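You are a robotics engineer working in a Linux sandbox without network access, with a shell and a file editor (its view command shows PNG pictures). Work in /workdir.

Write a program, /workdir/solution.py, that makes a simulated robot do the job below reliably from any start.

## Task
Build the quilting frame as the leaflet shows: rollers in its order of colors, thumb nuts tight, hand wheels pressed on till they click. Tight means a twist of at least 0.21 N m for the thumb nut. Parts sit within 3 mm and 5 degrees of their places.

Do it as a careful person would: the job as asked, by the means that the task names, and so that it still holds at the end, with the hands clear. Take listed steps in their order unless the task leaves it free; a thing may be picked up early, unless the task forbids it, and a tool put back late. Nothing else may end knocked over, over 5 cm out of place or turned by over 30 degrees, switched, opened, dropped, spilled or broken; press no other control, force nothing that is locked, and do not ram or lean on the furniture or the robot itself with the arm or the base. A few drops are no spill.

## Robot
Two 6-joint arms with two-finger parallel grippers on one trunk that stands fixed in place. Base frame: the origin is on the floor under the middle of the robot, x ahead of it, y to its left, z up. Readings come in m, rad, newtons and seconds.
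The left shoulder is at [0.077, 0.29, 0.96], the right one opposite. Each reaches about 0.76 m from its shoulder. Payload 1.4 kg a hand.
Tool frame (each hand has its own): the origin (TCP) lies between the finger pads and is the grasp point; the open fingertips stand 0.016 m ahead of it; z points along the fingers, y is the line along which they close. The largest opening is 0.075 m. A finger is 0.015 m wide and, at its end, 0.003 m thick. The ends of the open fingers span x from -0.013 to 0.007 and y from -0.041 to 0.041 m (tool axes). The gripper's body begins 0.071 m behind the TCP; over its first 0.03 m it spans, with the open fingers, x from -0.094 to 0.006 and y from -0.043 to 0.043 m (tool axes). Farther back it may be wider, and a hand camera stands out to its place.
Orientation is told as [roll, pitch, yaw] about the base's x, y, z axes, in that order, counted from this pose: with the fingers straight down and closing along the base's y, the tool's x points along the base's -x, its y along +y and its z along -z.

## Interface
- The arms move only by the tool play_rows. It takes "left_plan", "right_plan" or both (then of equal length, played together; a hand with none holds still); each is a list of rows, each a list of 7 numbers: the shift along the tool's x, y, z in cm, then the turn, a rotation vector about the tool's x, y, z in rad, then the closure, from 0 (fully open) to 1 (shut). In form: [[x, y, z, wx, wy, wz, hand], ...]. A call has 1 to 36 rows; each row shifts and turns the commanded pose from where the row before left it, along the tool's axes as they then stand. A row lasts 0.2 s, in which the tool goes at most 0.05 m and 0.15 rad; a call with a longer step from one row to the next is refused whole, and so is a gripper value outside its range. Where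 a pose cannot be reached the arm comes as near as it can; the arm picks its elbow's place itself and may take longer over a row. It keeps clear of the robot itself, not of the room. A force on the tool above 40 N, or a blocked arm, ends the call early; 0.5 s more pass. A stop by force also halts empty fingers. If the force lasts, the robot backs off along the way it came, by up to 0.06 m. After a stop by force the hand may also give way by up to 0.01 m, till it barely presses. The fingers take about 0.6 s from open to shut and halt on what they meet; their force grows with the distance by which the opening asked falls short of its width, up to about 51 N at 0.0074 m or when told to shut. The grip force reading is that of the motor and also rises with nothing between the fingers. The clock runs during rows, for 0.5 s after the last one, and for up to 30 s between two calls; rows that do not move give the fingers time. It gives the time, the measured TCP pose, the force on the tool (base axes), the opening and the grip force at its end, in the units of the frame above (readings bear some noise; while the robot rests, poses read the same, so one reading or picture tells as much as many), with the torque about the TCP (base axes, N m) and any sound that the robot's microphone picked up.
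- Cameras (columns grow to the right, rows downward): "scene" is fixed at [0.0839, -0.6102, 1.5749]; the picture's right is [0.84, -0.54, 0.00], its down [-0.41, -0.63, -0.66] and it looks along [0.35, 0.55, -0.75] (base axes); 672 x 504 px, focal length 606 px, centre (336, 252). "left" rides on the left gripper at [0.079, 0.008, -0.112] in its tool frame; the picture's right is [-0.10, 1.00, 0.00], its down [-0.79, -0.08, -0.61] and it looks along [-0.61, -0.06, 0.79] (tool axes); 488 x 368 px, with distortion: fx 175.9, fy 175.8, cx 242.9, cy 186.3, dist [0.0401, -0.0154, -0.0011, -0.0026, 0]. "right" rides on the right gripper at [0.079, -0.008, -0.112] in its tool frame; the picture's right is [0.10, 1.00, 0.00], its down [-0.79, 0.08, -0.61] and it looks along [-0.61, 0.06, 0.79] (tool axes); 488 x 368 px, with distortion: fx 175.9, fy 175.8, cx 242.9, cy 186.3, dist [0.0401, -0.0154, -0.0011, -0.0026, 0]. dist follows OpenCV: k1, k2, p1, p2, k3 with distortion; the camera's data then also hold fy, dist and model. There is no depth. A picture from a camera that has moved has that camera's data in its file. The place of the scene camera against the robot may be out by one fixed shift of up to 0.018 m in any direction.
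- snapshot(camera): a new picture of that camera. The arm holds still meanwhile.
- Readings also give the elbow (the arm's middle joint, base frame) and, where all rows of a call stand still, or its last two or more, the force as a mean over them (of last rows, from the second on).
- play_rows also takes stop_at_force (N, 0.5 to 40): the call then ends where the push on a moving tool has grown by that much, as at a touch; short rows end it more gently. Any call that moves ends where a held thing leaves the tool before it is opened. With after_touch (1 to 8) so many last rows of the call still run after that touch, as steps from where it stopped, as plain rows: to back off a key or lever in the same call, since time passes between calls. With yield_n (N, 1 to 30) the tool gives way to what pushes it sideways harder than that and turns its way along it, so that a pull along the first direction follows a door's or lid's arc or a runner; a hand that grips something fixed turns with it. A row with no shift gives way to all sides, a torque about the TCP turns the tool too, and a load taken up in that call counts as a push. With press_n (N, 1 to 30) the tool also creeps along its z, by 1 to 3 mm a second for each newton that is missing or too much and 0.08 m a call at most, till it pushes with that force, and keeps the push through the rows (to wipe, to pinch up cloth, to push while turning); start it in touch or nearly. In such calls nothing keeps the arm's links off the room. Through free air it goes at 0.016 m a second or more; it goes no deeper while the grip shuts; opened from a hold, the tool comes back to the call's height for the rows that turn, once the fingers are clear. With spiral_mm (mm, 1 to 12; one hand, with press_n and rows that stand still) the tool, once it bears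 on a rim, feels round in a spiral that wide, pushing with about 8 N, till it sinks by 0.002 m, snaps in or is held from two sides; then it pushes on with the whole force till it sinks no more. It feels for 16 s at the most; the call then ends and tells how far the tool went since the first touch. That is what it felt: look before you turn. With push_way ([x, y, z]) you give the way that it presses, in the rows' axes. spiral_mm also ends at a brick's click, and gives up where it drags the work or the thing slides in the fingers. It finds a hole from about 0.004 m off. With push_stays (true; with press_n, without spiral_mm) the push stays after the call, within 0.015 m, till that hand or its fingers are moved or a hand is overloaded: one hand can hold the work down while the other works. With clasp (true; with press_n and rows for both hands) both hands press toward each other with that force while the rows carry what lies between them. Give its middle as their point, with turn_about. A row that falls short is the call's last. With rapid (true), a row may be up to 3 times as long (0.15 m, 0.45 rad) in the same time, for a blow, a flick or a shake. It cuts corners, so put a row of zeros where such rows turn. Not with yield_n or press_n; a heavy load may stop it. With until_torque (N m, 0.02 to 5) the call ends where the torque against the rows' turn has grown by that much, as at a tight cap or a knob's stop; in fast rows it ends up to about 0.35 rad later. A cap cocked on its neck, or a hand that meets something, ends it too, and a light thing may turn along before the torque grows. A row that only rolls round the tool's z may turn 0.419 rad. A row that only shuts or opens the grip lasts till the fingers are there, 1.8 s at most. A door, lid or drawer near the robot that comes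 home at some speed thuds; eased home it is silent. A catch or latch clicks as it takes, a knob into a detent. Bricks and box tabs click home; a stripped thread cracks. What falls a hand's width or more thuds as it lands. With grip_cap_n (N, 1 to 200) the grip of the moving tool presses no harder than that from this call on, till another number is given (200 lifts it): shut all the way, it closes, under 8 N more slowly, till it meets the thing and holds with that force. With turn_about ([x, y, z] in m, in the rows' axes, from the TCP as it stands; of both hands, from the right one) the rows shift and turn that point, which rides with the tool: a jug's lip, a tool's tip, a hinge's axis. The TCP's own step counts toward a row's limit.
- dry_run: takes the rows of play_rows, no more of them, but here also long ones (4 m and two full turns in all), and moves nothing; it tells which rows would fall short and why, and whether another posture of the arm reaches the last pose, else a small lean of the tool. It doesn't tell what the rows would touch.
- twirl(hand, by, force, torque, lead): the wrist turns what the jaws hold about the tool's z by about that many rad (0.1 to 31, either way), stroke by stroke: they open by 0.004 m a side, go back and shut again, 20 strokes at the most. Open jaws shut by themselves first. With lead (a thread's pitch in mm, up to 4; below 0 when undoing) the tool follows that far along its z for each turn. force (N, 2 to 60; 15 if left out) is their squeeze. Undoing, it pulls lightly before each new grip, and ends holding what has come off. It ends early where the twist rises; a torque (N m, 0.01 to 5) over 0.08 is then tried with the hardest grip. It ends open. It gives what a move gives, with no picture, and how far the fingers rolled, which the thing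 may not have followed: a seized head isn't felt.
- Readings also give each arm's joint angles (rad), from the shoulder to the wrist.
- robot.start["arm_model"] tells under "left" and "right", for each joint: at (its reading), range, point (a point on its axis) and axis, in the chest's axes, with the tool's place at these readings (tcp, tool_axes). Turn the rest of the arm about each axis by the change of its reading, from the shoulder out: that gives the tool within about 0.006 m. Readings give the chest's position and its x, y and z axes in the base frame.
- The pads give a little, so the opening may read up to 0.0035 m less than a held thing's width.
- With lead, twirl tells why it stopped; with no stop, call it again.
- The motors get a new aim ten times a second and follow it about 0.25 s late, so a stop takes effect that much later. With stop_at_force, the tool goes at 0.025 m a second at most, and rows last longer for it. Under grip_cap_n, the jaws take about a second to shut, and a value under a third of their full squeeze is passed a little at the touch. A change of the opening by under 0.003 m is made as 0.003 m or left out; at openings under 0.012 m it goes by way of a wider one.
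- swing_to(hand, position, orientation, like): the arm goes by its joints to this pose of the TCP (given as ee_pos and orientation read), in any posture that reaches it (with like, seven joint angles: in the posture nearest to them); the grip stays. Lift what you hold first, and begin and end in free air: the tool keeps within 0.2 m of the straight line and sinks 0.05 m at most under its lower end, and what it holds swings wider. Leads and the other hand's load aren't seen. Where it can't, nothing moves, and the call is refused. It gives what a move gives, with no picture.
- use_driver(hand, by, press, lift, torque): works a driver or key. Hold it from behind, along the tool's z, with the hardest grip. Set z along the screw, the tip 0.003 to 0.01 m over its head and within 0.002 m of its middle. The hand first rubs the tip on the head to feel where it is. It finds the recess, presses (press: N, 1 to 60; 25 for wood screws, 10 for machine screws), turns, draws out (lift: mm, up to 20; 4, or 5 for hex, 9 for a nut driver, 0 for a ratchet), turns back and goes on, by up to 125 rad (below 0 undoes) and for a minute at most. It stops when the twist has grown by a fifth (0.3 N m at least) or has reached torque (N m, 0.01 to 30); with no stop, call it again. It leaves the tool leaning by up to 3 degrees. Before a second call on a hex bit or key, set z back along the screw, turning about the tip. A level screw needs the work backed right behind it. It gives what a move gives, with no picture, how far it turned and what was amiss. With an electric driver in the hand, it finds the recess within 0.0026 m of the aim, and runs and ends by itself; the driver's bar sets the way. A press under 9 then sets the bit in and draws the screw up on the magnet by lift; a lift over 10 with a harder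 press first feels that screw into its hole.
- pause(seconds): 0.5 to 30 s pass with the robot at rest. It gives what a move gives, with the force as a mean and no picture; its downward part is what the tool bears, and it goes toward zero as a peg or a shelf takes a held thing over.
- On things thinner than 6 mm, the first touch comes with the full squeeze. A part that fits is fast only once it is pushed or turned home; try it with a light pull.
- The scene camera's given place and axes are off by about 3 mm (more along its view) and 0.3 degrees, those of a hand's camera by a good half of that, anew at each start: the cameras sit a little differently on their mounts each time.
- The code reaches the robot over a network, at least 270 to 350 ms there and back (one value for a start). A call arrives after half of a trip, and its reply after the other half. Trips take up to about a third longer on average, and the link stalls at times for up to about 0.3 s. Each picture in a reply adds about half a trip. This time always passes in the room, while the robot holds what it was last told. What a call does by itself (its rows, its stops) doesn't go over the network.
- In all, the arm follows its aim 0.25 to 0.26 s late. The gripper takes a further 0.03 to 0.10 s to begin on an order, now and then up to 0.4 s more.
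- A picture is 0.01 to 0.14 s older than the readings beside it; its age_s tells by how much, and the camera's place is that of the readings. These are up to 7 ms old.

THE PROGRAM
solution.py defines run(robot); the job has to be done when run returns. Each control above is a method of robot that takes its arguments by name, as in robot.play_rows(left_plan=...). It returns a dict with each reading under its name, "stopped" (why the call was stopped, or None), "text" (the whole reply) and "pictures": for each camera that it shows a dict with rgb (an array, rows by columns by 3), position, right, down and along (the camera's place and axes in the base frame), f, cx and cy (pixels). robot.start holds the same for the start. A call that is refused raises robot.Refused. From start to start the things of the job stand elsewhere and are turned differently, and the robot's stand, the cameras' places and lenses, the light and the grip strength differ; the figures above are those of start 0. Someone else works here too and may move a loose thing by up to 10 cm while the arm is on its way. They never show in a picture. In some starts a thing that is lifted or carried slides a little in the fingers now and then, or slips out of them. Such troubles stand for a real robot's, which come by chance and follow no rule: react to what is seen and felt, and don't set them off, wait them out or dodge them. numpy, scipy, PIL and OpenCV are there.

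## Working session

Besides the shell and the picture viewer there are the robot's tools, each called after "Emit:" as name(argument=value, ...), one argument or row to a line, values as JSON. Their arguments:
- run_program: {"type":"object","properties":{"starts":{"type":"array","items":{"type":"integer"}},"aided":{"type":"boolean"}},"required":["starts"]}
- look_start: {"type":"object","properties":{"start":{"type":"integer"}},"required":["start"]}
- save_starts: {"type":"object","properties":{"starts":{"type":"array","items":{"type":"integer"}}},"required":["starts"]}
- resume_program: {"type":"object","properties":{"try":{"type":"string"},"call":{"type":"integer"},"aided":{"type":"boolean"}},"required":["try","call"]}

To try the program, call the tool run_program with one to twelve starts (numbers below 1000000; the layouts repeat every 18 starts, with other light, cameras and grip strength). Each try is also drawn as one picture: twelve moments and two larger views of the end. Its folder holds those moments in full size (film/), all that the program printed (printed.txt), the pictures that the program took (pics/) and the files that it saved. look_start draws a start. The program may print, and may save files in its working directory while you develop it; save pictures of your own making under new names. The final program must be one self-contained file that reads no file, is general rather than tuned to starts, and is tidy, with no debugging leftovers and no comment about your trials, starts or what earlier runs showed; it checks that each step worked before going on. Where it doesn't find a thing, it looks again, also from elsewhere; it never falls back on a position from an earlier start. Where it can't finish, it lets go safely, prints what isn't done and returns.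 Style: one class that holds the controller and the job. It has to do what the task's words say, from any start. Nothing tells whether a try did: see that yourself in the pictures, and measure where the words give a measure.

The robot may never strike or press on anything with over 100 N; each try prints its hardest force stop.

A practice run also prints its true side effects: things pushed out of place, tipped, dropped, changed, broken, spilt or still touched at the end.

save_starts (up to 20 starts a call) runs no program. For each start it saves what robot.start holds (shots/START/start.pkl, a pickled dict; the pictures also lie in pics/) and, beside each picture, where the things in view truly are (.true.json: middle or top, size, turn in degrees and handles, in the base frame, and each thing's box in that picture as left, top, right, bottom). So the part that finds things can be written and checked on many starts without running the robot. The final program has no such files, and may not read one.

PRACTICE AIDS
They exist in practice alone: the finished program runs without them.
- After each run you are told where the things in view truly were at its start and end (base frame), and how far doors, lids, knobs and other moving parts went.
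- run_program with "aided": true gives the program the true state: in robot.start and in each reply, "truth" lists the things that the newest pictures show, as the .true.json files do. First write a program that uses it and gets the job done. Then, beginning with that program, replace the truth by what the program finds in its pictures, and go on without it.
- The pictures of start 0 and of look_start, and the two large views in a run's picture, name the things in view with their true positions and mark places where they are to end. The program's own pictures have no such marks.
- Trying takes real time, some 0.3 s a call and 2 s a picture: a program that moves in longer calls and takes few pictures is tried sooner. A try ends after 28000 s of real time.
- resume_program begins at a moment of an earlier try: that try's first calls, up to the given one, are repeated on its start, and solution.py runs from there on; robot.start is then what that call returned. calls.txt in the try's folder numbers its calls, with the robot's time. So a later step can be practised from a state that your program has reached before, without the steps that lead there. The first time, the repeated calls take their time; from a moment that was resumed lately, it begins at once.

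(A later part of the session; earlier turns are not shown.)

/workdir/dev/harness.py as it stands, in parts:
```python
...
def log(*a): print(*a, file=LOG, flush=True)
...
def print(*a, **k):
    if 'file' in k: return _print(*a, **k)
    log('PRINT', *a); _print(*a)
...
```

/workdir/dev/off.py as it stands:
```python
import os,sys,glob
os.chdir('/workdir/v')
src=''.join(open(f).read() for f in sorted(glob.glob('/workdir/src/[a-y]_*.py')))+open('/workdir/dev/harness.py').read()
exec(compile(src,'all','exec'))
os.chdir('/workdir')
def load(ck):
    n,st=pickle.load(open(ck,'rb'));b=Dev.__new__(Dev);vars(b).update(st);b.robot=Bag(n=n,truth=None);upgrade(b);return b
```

Emit:
run_program(
  starts=[54,55,56,57,58,59,60,61,62,63,64,66],
  aided=true,
)

```text
start 54: the program ran to its end; ended at 1165 s after 555 calls; force stops 0; side effects: none; picture: runs/028_start54/film.png
truly, at the start (base frame, m): frame base middle [0.548, -0.017, 0.792], turned -86.0 degrees; side cheek middle [0.537, -0.19, 0.767], turned -87.0 degrees; cap rail middle [0.533, -0.309, 0.747], turned -87.0 degrees; side cheek middle [0.545, -0.259, 0.767], turned -86.0 degrees; cap rail middle [0.507, -0.365, 0.747], turned -95.0 degrees; orange roller middle [0.551, 0.154, 0.76], turned -89.0 degrees; white roller middle [0.551, 0.258, 0.76], turned -89.0 degrees; blue roller middle [0.551, 0.206, 0.76], turned -89.0 degrees; washer middle [0.492, 0.433, 0.756], turned -6.0 degrees; washer middle [0.546, 0.427, 0.756], turned -6.0 degrees; washer middle [0.6, 0.421, 0.756], turned -6.0 degrees; washer middle [0.653, 0.415, 0.756], turned -6.0 degrees; hand wheel middle [0.418, 0.333, 0.749], turned 0.0 degrees; hand wheel middle [0.572, 0.337, 0.749], turned 7.0 degrees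; hand wheel middle [0.691, 0.352, 0.749], turned 23.0 degrees; thumb nut middle [0.481, -0.429, 0.748], turned -30.0 degrees
truly, at the end (base frame, m): 
Mishap: the wheel lies where no hand can take it.
Mishap: the wheel lies where no hand can take it.
Mishap: the wheel lies where no hand can take it.

start 55: the program ran to its end; ended at 1225 s after 561 calls; force stops 0; side effects: none; picture: runs/028_start55/film.png
truly, at the start (base frame, m): frame base middle [0.542, -0.01, 0.792], turned -93.0 degrees; side cheek middle [0.496, -0.189, 0.767], turned -89.0 degrees; cap rail middle [0.538, -0.312, 0.747], turned -87.0 degrees; side cheek middle [0.56, -0.253, 0.767], turned -86.0 degrees; cap rail middle [0.593, -0.366, 0.747], turned -86.0 degrees; orange roller middle [0.563, 0.167, 0.76], turned -90.0 degrees; white roller middle [0.563, 0.271, 0.76], turned -90.0 degrees; blue roller middle [0.563, 0.219, 0.76], turned -90.0 degrees; washer middle [0.431, 0.463, 0.756], turned -6.0 degrees; washer middle [0.484, 0.457, 0.756], turned -6.0 degrees; washer middle [0.538, 0.451, 0.756], turned -6.0 degrees; washer middle [0.592, 0.445, 0.756], turned -6.0 degrees; hand wheel middle [0.467, 0.345, 0.749], turned -3.0 degrees; hand wheel middle [0.552, 0.38, 0.749], turned 14.0 degrees; hand wheel middle [0.705, 0.339, 0.749], turned 6.0 degrees; thumb nut middle [0.428, -0.396, 0.748], turned -2.0 degrees
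truly, at the end (base frame, m): 
Mishap: the nut lies where no hand can take it.
Mishap: the nut lies where no hand can take it.
Mishap: the nut lies where no hand can take it.
Mishap: the nut lies where no hand can take it.
Mishap: the washer lies where no hand can take it.
Mishap: the washer lies where no hand can take it.
Mishap: the washer lies where no hand can take it.
Mishap: the washer lies where no hand can take it.
Mishap: the wheel lies where no hand can take it.
Mishap: the wheel lies where no hand can take it.
Mishap: the wheel lies where no hand can take it.

start 56: the program ran to its end; ended at 994 s after 374 calls; force stops 0; side effects: none; picture: runs/028_start56/film.png
truly, at the start (base frame, m): frame base middle [0.559, -0.009, 0.792], turned -92.0 degrees; side cheek middle [0.54, -0.191, 0.767], turned -85.0 degrees; cap rail middle [0.597, -0.315, 0.747], turned -90.0 degrees; side cheek middle [0.56, -0.246, 0.767], turned -90.0 degrees; cap rail middle [0.543, -0.366, 0.747], turned -88.0 degrees; orange roller middle [0.563, 0.167, 0.76], turned -90.0 degrees; white roller middle [0.563, 0.271, 0.76], turned -90.0 degrees; blue roller middle [0.563, 0.219, 0.76], turned -90.0 degrees; washer middle [0.442, 0.421, 0.756], turned -8.0 degrees; washer middle [0.496, 0.413, 0.756], turned -8.0 degrees; washer middle [0.549, 0.406, 0.756], turned -8.0 degrees; washer middle [0.603, 0.398, 0.756], turned -8.0 degrees; hand wheel middle [0.422, 0.341, 0.749], turned 3.0 degrees; hand wheel middle [0.546, 0.338, 0.749], turned -5.0 degrees; hand wheel middle [0.737, 0.354, 0.749], turned -27.0 degrees; thumb nut middle [0.448, -0.42, 0.748], turned 3.0 degrees
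truly, at the end (base frame, m): frame base middle [0.559, -0.009, 0.792], turned -92.0 degrees; side cheek middle [0.556, -0.108, 0.785], turned -92.0 degrees; cap rail middle [0.597, -0.315, 0.747], turned -90.0 degrees; side cheek middle [0.562, 0.091, 0.785], turned -92.0 degrees; cap rail middle [0.507, -0.235, 0.747], turned -89.0 degrees; orange roller middle [0.568, 0.167, 0.76], turned -90.0 degrees; white roller middle [0.438, 0.182, 0.752], turned -180.0 degrees; blue roller middle [0.403, 0.179, 0.752], turned 1.0 degrees; washer middle [0.442, 0.421, 0.756], turned -8.0 degrees; washer middle [0.495, 0.413, 0.756], turned -56.0 degrees; washer middle [0.549, 0.406, 0.756], turned -8.0 degrees; washer middle [0.603, 0.398, 0.756], turned -8.0 degrees; hand wheel middle [0.422, 0.341, 0.749], turned 3.0 degrees; hand wheel middle [0.546, 0.338, 0.749], turned -5.0 degrees; hand wheel middle [0.737, 0.354, 0.749], turned -27.0 degrees; thumb nut middle [0.447, -0.421, 0.748], turned 3.0 degrees
Mishap: the fingers do not get down beside the nut.
Mishap: the white is no longer in its place.
Mishap: the white is no longer in its place.
Mishap: the white lies where no hand can take it.
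Mishap: the white lies where no hand can take it.
Mishap: the white lies where no hand can take it.
Mishap: the washer is no longer in its place.

start 57: the program ran to its end; ended at 529 s after 195 calls; force stops 11, the hardest at 51 N; side effects: qf nut2 on the floor; picture: runs/028_start57/film.png
truly, at the start (base frame, m): frame base middle [0.549, 0.003, 0.792], turned -91.0 degrees; side cheek middle [0.494, -0.178, 0.767], turned -97.0 degrees; cap rail middle [0.554, -0.317, 0.747], turned -89.0 degrees; side cheek middle [0.513, -0.233, 0.767], turned -94.0 degrees; cap rail middle [0.571, -0.368, 0.747], turned -86.0 degrees; orange roller middle [0.587, 0.177, 0.76], turned -92.0 degrees; white roller middle [0.591, 0.281, 0.76], turned -92.0 degrees; blue roller middle [0.589, 0.229, 0.76], turned -92.0 degrees; washer middle [0.444, 0.427, 0.756], turned 11.0 degrees; washer middle [0.497, 0.437, 0.756], turned 11.0 degrees; washer middle [0.55, 0.448, 0.756], turned 11.0 degrees; washer middle [0.603, 0.459, 0.756], turned 11.0 degrees; hand wheel middle [0.425, 0.254, 0.749], turned 28.0 degrees; hand wheel middle [0.493, 0.347, 0.749], turned 21.0 degrees; hand wheel middle [0.665, 0.365, 0.749], turned 20.0 degrees; thumb nut middle [0.399, -0.421, 0.748], turned 13.0 degrees
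truly, at the end (base frame, m): frame base middle [0.513, 0.01, 0.792], turned -105.0 degrees; side cheek middle [0.499, -0.224, 0.75], turned -93.0 degrees; cap rail middle [0.398, -0.112, 0.747], turned -99.0 degrees; side cheek middle [0.539, 0.106, 0.785], turned -104.0 degrees; cap rail middle [0.571, -0.368, 0.747], turned -86.0 degrees; orange roller middle [0.587, 0.177, 0.76], turned -92.0 degrees; white roller middle [0.591, 0.281, 0.76], turned -92.0 degrees; blue roller middle [0.589, 0.229, 0.76], turned -92.0 degrees; washer middle [0.444, 0.427, 0.756], turned 11.0 degrees; washer middle [0.497, 0.437, 0.756], turned 11.0 degrees; washer middle [0.55, 0.448, 0.756], turned 11.0 degrees; washer middle [0.603, 0.459, 0.756], turned 11.0 degrees; hand wheel middle [0.425, 0.254, 0.749], turned 28.0 degrees; hand wheel middle [0.493, 0.347, 0.749], turned 21.0 degrees; hand wheel middle [0.665, 0.365, 0.749], turned 20.0 degrees; thumb nut middle [0.399, -0.421, 0.748], turned 13.0 degrees
Mishap: the fingers do not get down beside the cheek.
Mishap: the fingers do not get down beside the cheek.
Mishap: the fingers do not get down beside the cheek.
Mishap: the right hand was stopped: stopped in row 15 (right hand): the force on the tool passed its limit at 51 N (the readings are from after the stop); the commanded pose is now the measured one.
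Mishap: an arm was stopped on its way: stopped in row 15 (left hand): the force on the tool passed its limit at 40 N (the readings are from after the stop); the commanded pose is now the measured one.
Mishap: an arm was stopped on its way: stopped in row 9 (left hand): the force on the tool passed its limit at 42 N (the readings are from after the stop); the commanded pose is now the measured one.
Mishap: the left hand was stopped: stopped in row 2 (left hand): the force on the tool passed its limit at 42 N (the readings are from after the stop); the commanded pose is now the measured one.
Mishap: an arm was stopped on its way: stopped in row 8 (left hand): the force on the tool passed its limit at 50 N (the readings are from after the stop); the commanded pose is now the measured one.
Mishap: an arm was stopped on its way: stopped in row 9 (left hand): the force on the tool passed its limit at 46 N (the readings are from after the stop); the commanded pose is now the measured one.
Mishap: an arm was stopped on its way: stopped in row 7 (left hand): the force on the tool passed its limit at 43 N (the readings are from after the stop); the commanded pose is now the measured one.
Mishap: an arm was stopped on its way: stopped in row 7 (left hand): the force on the tool passed its limit at 42 N (the readings are from after the stop); the commanded pose is now the measured one.
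Mishap: an arm was stopped on its way: stopped in row 7 (left hand): the force on the tool passed its limit at 42 N (the readings are from after the stop); the commanded pose is now the measured one.
Mishap: the rail is no longer in its place.
Mishap: the blue lies where no hand can take it.
Mishap: the blue lies where no hand can take it.
Mishap: the blue lies where no hand can take it.
Mishap: the left hand was stopped: stopped in row 24 (left hand): the arm was blocked (forearm on something outside); the commanded pose is now the measured one.
Mishap: the left arm finds no free way.
Mishap: the left arm finds no free way.

start 58: the program ran to its end; ended at 1379 s after 625 calls; force stops 0; side effects: qf base on the floor; qf cheek1 on the floor; picture: runs/028_start58/film.png
truly, at the start (base frame, m): frame base middle [0.537, -0.014, 0.792], turned -97.0 degrees; side cheek middle [0.56, -0.19, 0.767], turned -90.0 degrees; cap rail middle [0.514, -0.3, 0.747], turned -99.0 degrees; side cheek middle [0.519, -0.236, 0.767], turned -90.0 degrees; cap rail middle [0.547, -0.361, 0.747], turned -86.0 degrees; orange roller middle [0.563, 0.167, 0.76], turned -90.0 degrees; white roller middle [0.563, 0.271, 0.76], turned -90.0 degrees; blue roller middle [0.563, 0.219, 0.76], turned -90.0 degrees; washer middle [0.485, 0.463, 0.756], turned -15.0 degrees; washer middle [0.537, 0.448, 0.756], turned -15.0 degrees; washer middle [0.589, 0.434, 0.756], turned -15.0 degrees; washer middle [0.641, 0.42, 0.756], turned -15.0 degrees; hand wheel middle [0.418, 0.356, 0.749], turned 4.0 degrees; hand wheel middle [0.524, 0.345, 0.749], turned 2.0 degrees; hand wheel middle [0.654, 0.346, 0.749], turned -7.0 degrees; thumb nut middle [0.441, -0.421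, 0.748], turned 8.0 degrees
truly, at the end (base frame, m): frame base middle [0.139, 0.245, 0.074], turned -54.0 degrees; side cheek middle [0.536, -0.173, 0.75], turned -97.0 degrees; cap rail middle [0.514, -0.3, 0.747], turned -99.0 degrees; side cheek middle [0.086, 0.32, 0.029], turned -54.0 degrees; cap rail middle [0.556, -0.367, 0.747], turned -91.0 degrees; orange roller middle [0.551, 0.22, 0.76], turned -111.0 degrees; white roller middle [0.588, 0.317, 0.76], turned -111.0 degrees; blue roller middle [0.569, 0.268, 0.76], turned -111.0 degrees; washer middle [0.485, 0.478, 0.746], turned -15.0 degrees; washer middle [0.537, 0.448, 0.756], turned -15.0 degrees; washer middle [0.589, 0.434, 0.756], turned -15.0 degrees; washer middle [0.641, 0.42, 0.756], turned -15.0 degrees; hand wheel middle [0.418, 0.356, 0.749], turned 4.0 degrees; hand wheel middle [0.519, 0.386, 0.749], turned 1.0 degrees; hand wheel middle [0.654, 0.346, 0.749], turned -7.0 degrees; thumb nut middle [0.435, -0.421, 0.748], turned 5.0 degrees
Mishap: the cheek lies where no hand can take it.
Mishap: the cheek lies where no hand can take it.
Mishap: the cheek lies where no hand can take it.
Mishap: the wheel lies where no hand can take it.
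Mishap: the wheel lies where no hand can take it.
Mishap: the wheel lies where no hand can take it.
Mishap: no washer is to be found.
Mishap: the fingers shut to 0.0052 m on the washer.
Mishap: the fingers shut to 0.0052 m on the washer.
Mishap: the fingers shut to 0.0049 m on the washer.

start 59: the program ran to its end; ended at 2279 s after 899 calls; force stops 0; side effects: none; picture: runs/028_start59/film.png
truly, at the start (base frame, m): frame base middle [0.555, -0.01, 0.792], turned -89.0 degrees; side cheek middle [0.505, -0.174, 0.767], turned -91.0 degrees; cap rail middle [0.485, -0.292, 0.747], turned -82.0 degrees; side cheek middle [0.557, -0.227, 0.767], turned -97.0 degrees; cap rail middle [0.589, -0.362, 0.747], turned -97.0 degrees; orange roller middle [0.523, 0.174, 0.76], turned -87.0 degrees; white roller middle [0.518, 0.278, 0.76], turned -87.0 degrees; blue roller middle [0.52, 0.226, 0.76], turned -87.0 degrees; washer middle [0.513, 0.403, 0.756], turned 7.0 degrees; washer middle [0.567, 0.409, 0.756], turned 7.0 degrees; washer middle [0.621, 0.416, 0.756], turned 7.0 degrees; washer middle [0.674, 0.422, 0.756], turned 7.0 degrees; hand wheel middle [0.451, 0.374, 0.749], turned 12.0 degrees; hand wheel middle [0.532, 0.343, 0.749], turned -10.0 degrees; hand wheel middle [0.706, 0.32, 0.749], turned 15.0 degrees; thumb nut middle [0.409, -0.393, 0.748], turned -7.0 degrees
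truly, at the end (base frame, m): frame base middle [0.555, -0.009, 0.792], turned -89.0 degrees; side cheek middle [0.556, -0.11, 0.785], turned -89.0 degrees; cap rail middle [0.485, -0.292, 0.747], turned -82.0 degrees; side cheek middle [0.553, 0.09, 0.785], turned -89.0 degrees; cap rail middle [0.396, -0.126, 0.75], turned 2.0 degrees; orange roller middle [0.523, 0.174, 0.76], turned -87.0 degrees; white roller middle [0.518, 0.278, 0.76], turned -87.0 degrees; blue roller middle [0.52, 0.226, 0.76], turned -87.0 degrees; washer middle [0.51, 0.401, 0.756], turned -81.0 degrees; washer middle [0.567, 0.409, 0.756], turned 7.0 degrees; washer middle [0.621, 0.416, 0.756], turned 7.0 degrees; washer middle [0.674, 0.422, 0.756], turned 7.0 degrees; hand wheel middle [0.451, 0.374, 0.749], turned 12.0 degrees; thumb nut middle [0.409, -0.393, 0.748], turned -7.0 degrees; thumb nut middle [0.496, -0.363, 0.748], turned -112.0 degrees; thumb nut middle [0.587, -0.432, 0.748], turned -10.0 degrees
Mishap: the rail lies where no hand can take it.
Mishap: the rail lies where no hand can take it.
Mishap: the rail lies where no hand can take it.
Mishap: the rail lies where no hand can take it.
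Mishap: the wheel is no longer in its place.
Mishap: the washer is no longer in its place.
Mishap: no washer is to be found.

start 60: the program ran to its end; ended at 1148 s after 408 calls; force stops 1, the hardest at 41 N; side effects: qf wheel1 on the floor; picture: runs/028_start60/film.png
truly, at the start (base frame, m): frame base middle [0.539, -0.027, 0.792], turned -95.0 degrees; side cheek middle [0.51, -0.189, 0.767], turned -89.0 degrees; cap rail middle [0.573, -0.314, 0.747], turned -90.0 degrees; side cheek middle [0.509, -0.252, 0.767], turned -82.0 degrees; cap rail middle [0.576, -0.355, 0.747], turned -91.0 degrees; orange roller middle [0.573, 0.173, 0.76], turned -92.0 degrees; white roller middle [0.577, 0.277, 0.76], turned -92.0 degrees; blue roller middle [0.575, 0.225, 0.76], turned -92.0 degrees; washer middle [0.446, 0.404, 0.756], turned 12.0 degrees; washer middle [0.498, 0.416, 0.756], turned 12.0 degrees; washer middle [0.551, 0.428, 0.756], turned 12.0 degrees; washer middle [0.604, 0.439, 0.756], turned 12.0 degrees; hand wheel middle [0.465, 0.34, 0.749], turned -3.0 degrees; hand wheel middle [0.545, 0.336, 0.749], turned -3.0 degrees; hand wheel middle [0.759, 0.214, 0.749], turned 10.0 degrees; thumb nut middle [0.42, -0.359, 0.748], turned 23.0 degrees
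truly, at the end (base frame, m): frame base middle [0.539, -0.027, 0.792], turned -95.0 degrees; side cheek middle [0.531, -0.126, 0.785], turned 85.0 degrees; cap rail middle [0.573, -0.314, 0.747], turned -90.0 degrees; side cheek middle [0.548, 0.072, 0.785], turned -95.0 degrees; cap rail middle [0.497, -0.239, 0.747], turned -91.0 degrees; orange roller middle [0.576, 0.17, 0.76], turned -92.0 degrees; white roller middle [0.58, 0.274, 0.76], turned -92.0 degrees; blue roller middle [0.578, 0.222, 0.76], turned -92.0 degrees; washer middle [0.446, 0.404, 0.756], turned 12.0 degrees; washer middle [0.499, 0.416, 0.756], turned 81.0 degrees; washer middle [0.551, 0.428, 0.756], turned 12.0 degrees; washer middle [0.604, 0.439, 0.756], turned 12.0 degrees; hand wheel middle [0.465, 0.34, 0.749], turned -3.0 degrees; hand wheel middle [0.759, 0.214, 0.749], turned 10.0 degrees; thumb nut middle [0.42, -0.359, 0.748], turned 23.0 degrees; thumb nut middle [0.4, -0.297, 0.748], turned 67.0 degrees
Mishap: the left hand was stopped: stopped in row 23 (left hand): the force on the tool passed its limit at 41 N (the readings are from after the stop); the commanded pose is now the measured one.
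Mishap: no wheel is to be found.
Mishap: no wheel is to be found.
Mishap: no wheel is to be found.
Mishap: the wheel lies where no hand can take it.

start 61: the program ran to its end; ended at 1259 s after 461 calls; force stops 1, the hardest at 40 N; side effects: none; picture: runs/028_start61/film.png
truly, at the start (base frame, m): frame base middle [0.556, -0.021, 0.792], turned -89.0 degrees; side cheek middle [0.504, -0.186, 0.767], turned -94.0 degrees; cap rail middle [0.561, -0.311, 0.747], turned -91.0 degrees; side cheek middle [0.497, -0.243, 0.767], turned -83.0 degrees; cap rail middle [0.518, -0.351, 0.747], turned -90.0 degrees; orange roller middle [0.55, 0.153, 0.76], turned -94.0 degrees; white roller middle [0.557, 0.256, 0.76], turned -94.0 degrees; blue roller middle [0.553, 0.205, 0.76], turned -94.0 degrees; washer middle [0.525, 0.401, 0.756], turned 4.0 degrees; washer middle [0.579, 0.405, 0.756], turned 4.0 degrees; washer middle [0.633, 0.409, 0.756], turned 4.0 degrees; washer middle [0.687, 0.413, 0.756], turned 4.0 degrees; hand wheel middle [0.398, 0.314, 0.749], turned -6.0 degrees; hand wheel middle [0.494, 0.326, 0.749], turned -2.0 degrees; hand wheel middle [0.628, 0.323, 0.749], turned 10.0 degrees; thumb nut middle [0.448, -0.427, 0.748], turned 5.0 degrees
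truly, at the end (base frame, m): 
Mishap: the left hand was stopped: stopped in row 10 (left hand): the held thing left the tool; the commanded pose is now the measured one.
Mishap: the wheel has moved.
Mishap: an arm was stopped on its way: stopped in row 3 (right hand): the force on the tool passed its limit at 40 N (the readings are from after the stop); the commanded pose is now the measured one.

start 62: the program ran to its end; ended at 1030 s after 515 calls; force stops 0; side effects: none; picture: runs/028_start62/film.png
truly, at the start (base frame, m): frame base middle [0.543, -0.009, 0.792], turned -93.0 degrees; side cheek middle [0.525, -0.183, 0.767], turned -94.0 degrees; cap rail middle [0.484, -0.308, 0.747], turned -90.0 degrees; side cheek middle [0.541, -0.242, 0.767], turned -96.0 degrees; cap rail middle [0.56, -0.348, 0.747], turned -89.0 degrees; orange roller middle [0.537, 0.171, 0.76], turned -95.0 degrees; white roller middle [0.547, 0.275, 0.76], turned -95.0 degrees; blue roller middle [0.542, 0.223, 0.76], turned -95.0 degrees; washer middle [0.426, 0.413, 0.756], turned 19.0 degrees; washer middle [0.477, 0.431, 0.756], turned 19.0 degrees; washer middle [0.529, 0.448, 0.756], turned 19.0 degrees; washer middle [0.58, 0.465, 0.756], turned 19.0 degrees; hand wheel middle [0.498, 0.348, 0.749], turned 6.0 degrees; hand wheel middle [0.555, 0.341, 0.749], turned 0.0 degrees; hand wheel middle [0.701, 0.353, 0.749], turned -19.0 degrees; thumb nut middle [0.473, -0.394, 0.748], turned -12.0 degrees
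truly, at the end (base frame, m): frame base middle [0.543, -0.009, 0.792], turned -93.0 degrees; side cheek middle [0.549, 0.09, 0.785], turned -93.0 degrees; cap rail middle [0.484, -0.308, 0.747], turned -90.0 degrees; side cheek middle [0.538, -0.108, 0.785], turned -93.0 degrees; cap rail middle [0.498, -0.184, 0.747], turned -90.0 degrees; orange roller middle [0.538, 0.171, 0.76], turned -95.0 degrees; white roller middle [0.549, 0.274, 0.76], turned -95.0 degrees; blue roller middle [0.542, 0.223, 0.76], turned -95.0 degrees; washer middle [0.43, 0.413, 0.756], turned 157.0 degrees; washer middle [0.478, 0.431, 0.756], turned 19.0 degrees; washer middle [0.529, 0.448, 0.756], turned 19.0 degrees; washer middle [0.58, 0.465, 0.756], turned 19.0 degrees; hand wheel middle [0.498, 0.348, 0.749], turned 6.0 degrees; hand wheel middle [0.565, 0.355, 0.749], turned -32.0 degrees; hand wheel middle [0.701, 0.353, 0.749], turned -19.0 degrees; thumb nut middle [0.473, -0.394, 0.748], turned -12.0 degrees
Mishap: the wheel lies where no hand can take it.
Mishap: the wheel lies where no hand can take it.
Mishap: the wheel lies where no hand can take it.
Mishap: the fingers shut to 0.0000 m on the washer.
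Mishap: the orange lies where no hand can take it.
Mishap: the orange lies where no hand can take it.
Mishap: the orange lies where no hand can take it.

start 63: the program ran to its end; ended at 1075 s after 338 calls; force stops 0; side effects: qf wheel1 on the floor; picture: runs/028_start63/film.png
truly, at the start (base frame, m): frame base middle [0.543, -0.015, 0.792], turned -91.0 degrees; side cheek middle [0.553, -0.203, 0.767], turned -93.0 degrees; cap rail middle [0.553, -0.307, 0.747], turned -89.0 degrees; side cheek middle [0.485, -0.251, 0.767], turned -91.0 degrees; cap rail middle [0.659, -0.36, 0.747], turned -83.0 degrees; orange roller middle [0.593, 0.179, 0.76], turned -90.0 degrees; white roller middle [0.593, 0.283, 0.76], turned -90.0 degrees; blue roller middle [0.593, 0.231, 0.76], turned -90.0 degrees; washer middle [0.436, 0.425, 0.756], turned -1.0 degrees; washer middle [0.49, 0.425, 0.756], turned -1.0 degrees; washer middle [0.544, 0.424, 0.756], turned -1.0 degrees; washer middle [0.598, 0.423, 0.756], turned -1.0 degrees; hand wheel middle [0.441, 0.323, 0.749], turned 8.0 degrees; hand wheel middle [0.545, 0.348, 0.749], turned 8.0 degrees; hand wheel middle [0.635, 0.339, 0.749], turned 3.0 degrees; thumb nut middle [0.413, -0.402, 0.748], turned -12.0 degrees
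truly, at the end (base frame, m): frame base middle [0.539, -0.022, 0.792], turned -92.0 degrees; side cheek middle [0.544, 0.079, 0.785], turned -92.0 degrees; cap rail middle [0.577, -0.324, 0.747], turned -78.0 degrees; side cheek middle [0.513, -0.216, 0.75], turned -92.0 degrees; cap rail middle [0.564, -0.309, 0.763], turned -136.0 degrees; orange roller middle [0.593, 0.179, 0.76], turned -90.0 degrees; white roller middle [0.593, 0.283, 0.76], turned -90.0 degrees; blue roller middle [0.593, 0.231, 0.76], turned -90.0 degrees; washer middle [0.436, 0.425, 0.756], turned -1.0 degrees; washer middle [0.49, 0.425, 0.756], turned -1.0 degrees; washer middle [0.544, 0.424, 0.756], turned -1.0 degrees; washer middle [0.598, 0.423, 0.756], turned -1.0 degrees; hand wheel middle [0.441, 0.323, 0.749], turned 8.0 degrees; hand wheel middle [0.635, 0.339, 0.749], turned 3.0 degrees; thumb nut middle [0.413, -0.402, 0.748], turned -12.0 degrees; thumb nut middle [0.407, -0.313, 0.748], turned -30.0 degrees
Mishap: the orange lies where no hand can take it.
Mishap: the orange lies where no hand can take it.
Mishap: the orange lies where no hand can take it.
Mishap: no wheel is to be found.
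Mishap: no wheel is to be found.
Mishap: no wheel is to be found.
Mishap: no wheel is to be found.
Mishap: the fingers do not get down beside the nut.
Mishap: the fingers do not get down beside the nut.
Mishap: the fingers do not get down beside the nut.

start 64: the program ran to its end; ended at 1980 s after 641 calls; force stops 0; side effects: none; picture: runs/028_start64/film.png
truly, at the start (base frame, m): frame base middle [0.54, -0.018, 0.792], turned -93.0 degrees; side cheek middle [0.529, -0.201, 0.767], turned -94.0 degrees; cap rail middle [0.529, -0.321, 0.747], turned -89.0 degrees; side cheek middle [0.555, -0.257, 0.767], turned -85.0 degrees; cap rail middle [0.579, -0.37, 0.747], turned -91.0 degrees; orange roller middle [0.549, 0.166, 0.76], turned -86.0 degrees; white roller middle [0.541, 0.27, 0.76], turned -86.0 degrees; blue roller middle [0.545, 0.218, 0.76], turned -86.0 degrees; washer middle [0.526, 0.415, 0.756], turned 0.0 degrees; washer middle [0.58, 0.415, 0.756], turned 0.0 degrees; washer middle [0.634, 0.415, 0.756], turned 0.0 degrees; washer middle [0.688, 0.416, 0.756], turned 0.0 degrees; hand wheel middle [0.431, 0.375, 0.749], turned -16.0 degrees; hand wheel middle [0.519, 0.349, 0.749], turned 23.0 degrees; hand wheel middle [0.722, 0.333, 0.749], turned 35.0 degrees; thumb nut middle [0.429, -0.419, 0.748], turned 18.0 degrees
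truly, at the end (base frame, m): frame base middle [0.538, -0.015, 0.792], turned -95.0 degrees; side cheek middle [0.531, -0.115, 0.785], turned -95.0 degrees; cap rail middle [0.529, -0.324, 0.747], turned -88.0 degrees; side cheek middle [0.546, 0.085, 0.785], turned -95.0 degrees; cap rail middle [0.557, -0.365, 0.747], turned -90.0 degrees; orange roller middle [0.549, 0.164, 0.76], turned -86.0 degrees; white roller middle [0.53, 0.007, 0.802], turned -163.0 degrees; blue roller middle [0.508, -0.3, 0.753], turned -88.0 degrees; washer middle [0.523, 0.394, 0.746], turned -20.0 degrees; washer middle [0.58, 0.415, 0.756], turned 0.0 degrees; washer middle [0.634, 0.415, 0.756], turned 0.0 degrees; washer middle [0.688, 0.416, 0.756], turned 0.0 degrees; hand wheel middle [0.431, 0.375, 0.749], turned -16.0 degrees; hand wheel middle [0.519, 0.349, 0.749], turned 23.0 degrees; hand wheel middle [0.722, 0.333, 0.749], turned 35.0 degrees; thumb nut middle [0.429, -0.419, 0.748], turned 18.0 degrees
Mishap: the white is no longer in its place.
Mishap: no washer is to be found.
Mishap: the washer is no longer in its place.

start 66: the program ran to its end; ended at 1353 s after 456 calls; force stops 0; side effects: qf wheel1 on the floor; picture: runs/028_start66/film.png
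truly, at the start (base frame, m): frame base middle [0.56, 0.002, 0.792], turned -89.0 degrees; side cheek middle [0.501, -0.181, 0.767], turned -82.0 degrees; cap rail middle [0.569, -0.305, 0.747], turned -88.0 degrees; side cheek middle [0.533, -0.244, 0.767], turned -94.0 degrees; cap rail middle [0.606, -0.349, 0.747], turned -91.0 degrees; orange roller middle [0.55, 0.175, 0.76], turned -93.0 degrees; white roller middle [0.555, 0.279, 0.76], turned -93.0 degrees; blue roller middle [0.552, 0.227, 0.76], turned -93.0 degrees; washer middle [0.439, 0.413, 0.756], turned 25.0 degrees; washer middle [0.488, 0.436, 0.756], turned 25.0 degrees; washer middle [0.537, 0.458, 0.756], turned 25.0 degrees; washer middle [0.586, 0.481, 0.756], turned 25.0 degrees; hand wheel middle [0.467, 0.347, 0.749], turned -1.0 degrees; hand wheel middle [0.55, 0.346, 0.749], turned -21.0 degrees; hand wheel middle [0.657, 0.352, 0.749], turned 8.0 degrees; thumb nut middle [0.448, -0.363, 0.748], turned -36.0 degrees
truly, at the end (base frame, m): frame base middle [0.56, 0.002, 0.792], turned -89.0 degrees; side cheek middle [0.558, 0.103, 0.785], turned -89.0 degrees; cap rail middle [0.496, -0.24, 0.747], turned -90.0 degrees; side cheek middle [0.56, -0.098, 0.785], turned 90.0 degrees; cap rail middle [0.587, -0.167, 0.747], turned -88.0 degrees; orange roller middle [0.55, 0.175, 0.76], turned -93.0 degrees; white roller middle [0.555, 0.279, 0.76], turned -93.0 degrees; blue roller middle [0.616, 0.028, 0.801], turned -176.0 degrees; washer middle [0.586, 0.481, 0.756], turned 25.0 degrees; hand wheel middle [0.408, 0.061, 0.749], turned -169.0 degrees; thumb nut middle [0.448, -0.363, 0.748], turned -36.0 degrees; thumb nut middle [0.498, -0.405, 0.748], turned 8.0 degrees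; thumb nut middle [0.558, -0.41, 0.748], turned 4.0 degrees; thumb nut middle [0.712, -0.404, 0.748], turned 32.0 degrees; roller cradle middle [0.559, 0.228, 0.751], turned -93.0 degrees; empty bobbin middle [0.1, 0.53, 1.055], turned 0.0 degrees
Mishap: an arm was stopped on its way: stopped in row 34 (right hand): the held thing left the tool; the commanded pose is now the measured one.
Mishap: the blue is no longer in its place.
Mishap: the blue is no longer in its place.
Mishap: the blue is no longer in its place.
Mishap: no blue is to be found.
Mishap: the fingers shut to 0.0000 m on the wheel.
Mishap: the wheel is no longer in its place.
```

```bash
cd /workdir; cat > dev/sum.py <<'E'
import sys,re
for d in sys.argv[1:]:
    out=[];
    for l in open(d+'/log.txt'):
        m=re.match(r'\[(\d+) ',l); n=m.group(1) if m else ''
        if ' DROP ' in l: out.append('\n  %s D %s'%(n,' '.join(l.split('DROP ')[1].split()[:2])))
        elif ' FIND ' in l:
            s=l.split('FIND ')[1]; v=re.findall(r'-?\d+\.\d*',s); out.append(' F(%s)'%('lost' if 'lost' in s else '%s %s z%s up%s'%(v[0],v[1],v[2],v[5])))
        elif ' TAKE ' in l: out.append(' T'+l.split(' w ')[1].split()[0]+'/'+l.split()[-1])
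        elif 'SETDOWN' in l: out.append(' S')
        elif 'RESULT' in l: out.append(' => '+l.split('RESULT ')[1].split()[0]+' |')
        elif 'Mishap' in l: out.append(' !')
    print(d[-7:],''.join(out))
E
python3 dev/sum.py runs/028*
```

```text
start54  T20/50 T20/25
  60 D cheek top F(0.559 -0.125 z0.758 up1.) => ok | T20/45
  83 D rail mid F(0.525 -0.187 z0.75 up-0.02) T14/5 S T14/0 S T20/35 S => ok | T31/20 S T31/25 S T31/25 S T31/25 S T31/25 S T31/25 S ! T31/25 S T31/25 S T31/25 S T31/25 S T31/25 S T31/25 S ! T31/25 S T31/25 S T31/25 S T31/25 S T31/25 S T31/25 S ! => FAILED | T27/5
  487 D nut mid F(0.481 -0.412 z0.739 up0.999) T27/3 S => ok | T22/15
  527 D washer mid F(0.524 0.311 z0.741 up1.) T22/9 S => ok |
start55  T20/55
  28 D cheek roll F(0.485 -0.169 z0.75 up-0.001) T20/55 => ok | T45/45 S T20/20 T20/45
  133 D rail roll F(0.613 -0.394 z0.739 up1.) T20/45 S => ok | T27/0
  173 D nut mid F(0.586 -0.335 z0.756 up-1.) ! ! ! ! => FAILED | T22/20
  195 D washer roll F(0.523 0.481 z0.739 up0.999) ! ! ! ! => FAILED | T31/25 S T31/20 S T31/25 S T31/20 S T31/25 S T31/20 S ! T31/25 S T31/20 S T31/20 S T31/20 S T31/25 S T31/20 S ! T31/25 S T31/20 S T31/20 S T31/20 S T31/20 S T31/20 S ! => FAILED |
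start56  T20/55 T20/25
  60 D cheek mid F(0.543 -0.161 z0.739 up1.) T20/25 => ok | T20/45
  113 D rail roll F(0.536 -0.365 z0.74 up1.) T20/45 S => ok | T27/20
  153 D nut mid F(0.517 -0.388 z0.757 up-1.) T27/25 S T27/45 S T27/35 ! T27/35 S => ok | T25/15 S T25/40 ! F(0.405 0.185 z0.752 up1.) T25/15
  272 D white roll F(0.57 0.22 z0.76 up1.) T25/15 S ! F(0.7 -0.072 z0.753 up1.) ! ! ! => FAILED | T22/5
  336 D washer mid F(0.487 0.319 z0.741 up0.999) T22/7 ! F(0.487 0.319 z0.742 up0.999) T22/3 S => ok |
start57  T20/55
  27 D cheek roll F(0.49 -0.199 z0.75 up0.021) T20/55 => ok | T55/5 S T45/25 ! T45/25 ! T45/20 ! => FAILED | T20/45 ! T20/45
  129 D rail mid F(0.553 0.009 z0.757 up1.) T20/25 S ! S ! S ! => FAILED | S ! S ! S ! T27/45
  174 D nut roll S => FAILED | S ! S ! S ! ! ! ! => FAILED | T22/0 ! T22/0 ! T22/0 ! => FAILED |
start58  T20/55
  28 D cheek roll F(0.535 -0.2 z0.751 up0.032) T20/55 => ok | ! ! ! => FAILED | T20/45
  81 D rail mid F(0.55 -0.225 z0.741 up1.) T20/45 S => ok | T31/20 S T31/20 S T31/20 S T31/20 S T31/20 S T31/20 S ! T31/20 S T31/20 S T31/20 S T31/20 S T31/20 S T31/20 S ! T31/20 S T31/20 S T31/20 S T31/20 S T31/20 S T31/20 S ! => FAILED | T22/0
  446 D washer roll F(lost) ! F(0.648 0.068 z0.828 up1.) T22/45 ! T22/46 ! T22/46 ! => FAILED | T27/5
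  576 D nut roll F(0.478 -0.431 z0.756 up-0.997) T27/40 S T27/35 S => ok |
start59  T20/50
  45 D cheek mid F(0.552 -0.039 z0.758 up1.) T20/40 => ok | T20/20 T20/45
  132 D rail roll F(0.58 -0.384 z0.75 up-0.02) T14/15 S T14/0 S T14/0 S T14/0 S T14/0 S T14/0 S ! T14/0 S T14/0 S T14/0 S T14/0 S T14/0 S T14/0 S ! T14/0 S T14/0 S T14/0 S T14/0 S T14/0 S T14/0 S ! T14/0 S T14/0 S T14/0 S T14/0 S T14/0 S T14/0 S ! => FAILED | T31/15 S T31/20
  636 D wheel mid F(0.696 0.326 z0.752 up0.184) T31/46 S ! F(0.408 0.058 z0.74 up0.998) T31/29 S => ok | T22/5
  732 D washer mid F(0.699 -0.156 z0.763 up0.993) T22/47 ! F(lost) ! F(0.505 0.311 z0.741 up0.999) T22/18 S => ok | T27/0
  853 D nut roll F(0.39 -0.437 z0.757 up-1.) T27/40 S T27/35 S => ok |
start60  T20/55 T20/25
  60 D cheek mid F(0.492 -0.209 z0.751 up-0.006) T45/40 S T20/25 => ok | T20/45
  132 D rail mid F(0.568 -0.255 z0.739 up1.) T20/45 S => ok | T31/20 S ! S T31/35
  199 D wheel mid F(lost) ! F(lost) ! F(lost) ! F(0.743 0.213 z0.753 up-0.024) ! => FAILED | T27/5
  340 D nut roll F(0.523 -0.411 z0.74 up1.) T27/19 S => ok | T22/5
  380 D washer mid F(0.481 0.304 z0.74 up1.) T22/21 S => ok |
start61  T20/45
  58 D cheek mid F(0.532 -0.027 z0.758 up1.) F(0.691 0.404 z0.755 up1.) T20/35 ! F(0.554 0.07 z0.758 up1.) => ok | T20/20 T20/45
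  194 D rail mid F(0.53 -0.244 z0.75 up-0.009) T14/5 S T14/0 S T20/45 S => ok | T22/5
  274 D washer roll F(0.514 0.41 z0.747 up0.999) T22/11 S => ok | T31/25 S T31/25
  334 D wheel roll F(0.417 0.103 z0.759 up-0.996) T31/21 S ! T31/55 S T31/25 S => ok | T25/46
  412 D orange mid F(0.548 -0.084 z0.767 up1.) T25/18 ! S T25/5 S => ok |
start62  T20/55 T20/20
  60 D cheek roll F(0.538 -0.252 z0.74 up1.) T20/20 => ok | T20/45
  113 D rail mid F(0.55 -0.175 z0.739 up1.) T20/45 S => ok | T31/15 S T31/20 S T31/20 S T31/20 S T31/20 S T31/20 S ! T31/20 S T31/20 S T31/20 S T31/20 S T31/20 S T31/20 S ! T31/20 S T31/20 S T31/20 S T31/20 S T31/20 S T31/20 S ! => FAILED | T22/5
  478 D washer mid F(0.425 0.351 z0.745 up0.996) T22/7 ! T22/7 S => ok | ! ! ! => FAILED |
start63  T20/50 T20/20
  90 D cheek top S => FAILED | T20/45
  104 D rail roll F(0.656 -0.358 z0.738 up1.) T20/45 S => ok | ! ! ! => FAILED | T31/15 S T31/30
  164 D wheel roll F(lost) ! F(lost) ! F(lost) ! F(lost) ! => FAILED | T27/0 ! T27/0 ! T27/0 ! => FAILED |
start64  T20/50
  28 D cheek roll F(0.524 -0.219 z0.75 up0.012) T20/50 => ok | T45/9 S T45/40 S T20/15 T20/45
  152 D rail roll F(0.579 -0.386 z0.74 up1.) T20/45 S => ok | T25/10
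  193 D white mid F(0.553 0.217 z0.76 up1.) T25/20 S ! F(lost) => ok | T22/5
  290 D washer roll F(lost) F(lost) ! F(lost) F(0.529 0.444 z0.741 up0.997) T22/18 S ! F(lost) F(lost) => ok | T27/45
  545 D nut mid F(0.702 -0.074 z0.753 up1.) F(0.705 -0.337 z0.739 up1.) F(0.696 0.031 z0.755 up1.) T27/39 S => ok |
start66  T20/55
  28 D cheek roll F(0.522 -0.25 z0.75 up0.015) T20/55 => ok | T45/14 S T45/40 S ! F(0.497 -0.185 z0.751 up-0.003) T45/45 S T20/25 T20/45
  172 D rail mid F(0.563 -0.259 z0.739 up1.) T20/45 S => ok | T22/0
  213 D washer roll => FAILED | T25/10
  230 D blue mid F(0.674 0.016 z0.777 up0.999) T25/49 ! F(0.676 0.012 z0.773 up1.) T25/46 ! F(0.678 0.006 z0.775 up0.998) T25/51 ! F(lost) ! => FAILED | T31/15 S T31/20
  371 D wheel mid F(0.644 0.342 z0.753 up0.109) T31/46 ! T31/46 ! F(0.72 0.376 z0.738 up0.997) T31/44 S T31/20 S T31/20 S => ok |
```

View /workdir/runs/028_start58/film.png

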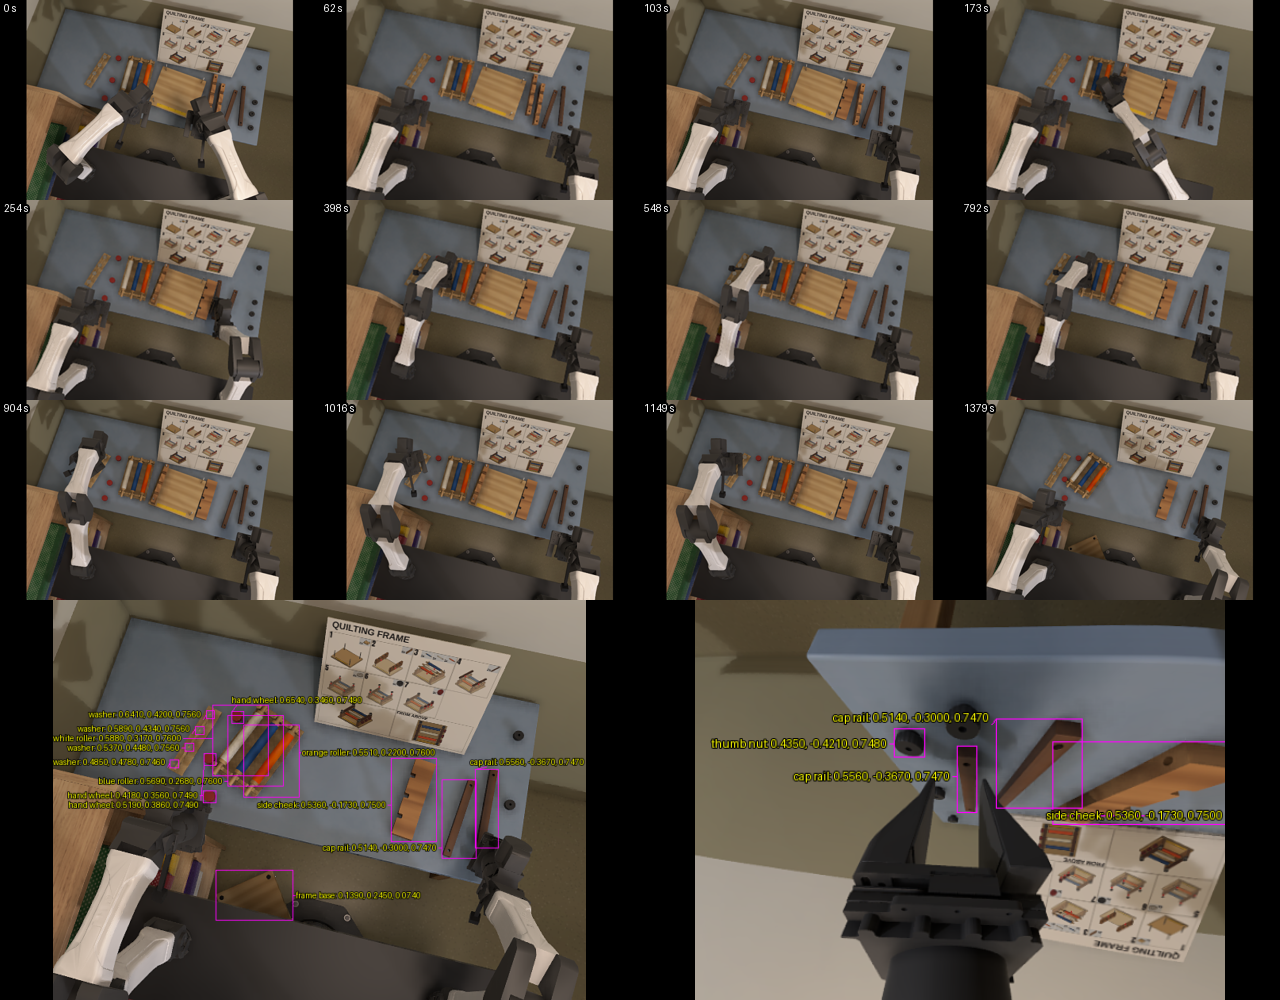

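```bash
cd /workdir && python3 - <<'E'
import pickle,numpy as np
rec=pickle.load(open('runs/028_start58/rec.pkl','rb')); last=None
for n,name,kw,r in rec:
    for t in r.get('truth') or []:
        if t['name']=='frame base' and (last is None or np.abs(np.subtract(t['centre'],last)).max()>.004): last=t['centre']; print(n,t['centre'],t['yaw'],t['tilt'])
E
grep -n '!!' runs/028_start58/log.txt | cut -c1-150
```

```text
1 [0.537, -0.014, 0.792] -97.0 0
563 [0.544, -0.012, 0.818] -97.0 15
564 [0.546, -0.012, 0.823] -99.0 19
565 [0.215, 0.277, 0.837] -125.0 44
580 [0.144, 0.244, 0.075] -54.0 169
581 [0.139, 0.245, 0.074] -54.0 167
107:   !! 82 play_rows None {'heard': 'thud'}
536:   !! 447 play_rows None {'heard': 'thud'}
626:   !! 580 play_rows None {'heard': 'thud, thud'}
```

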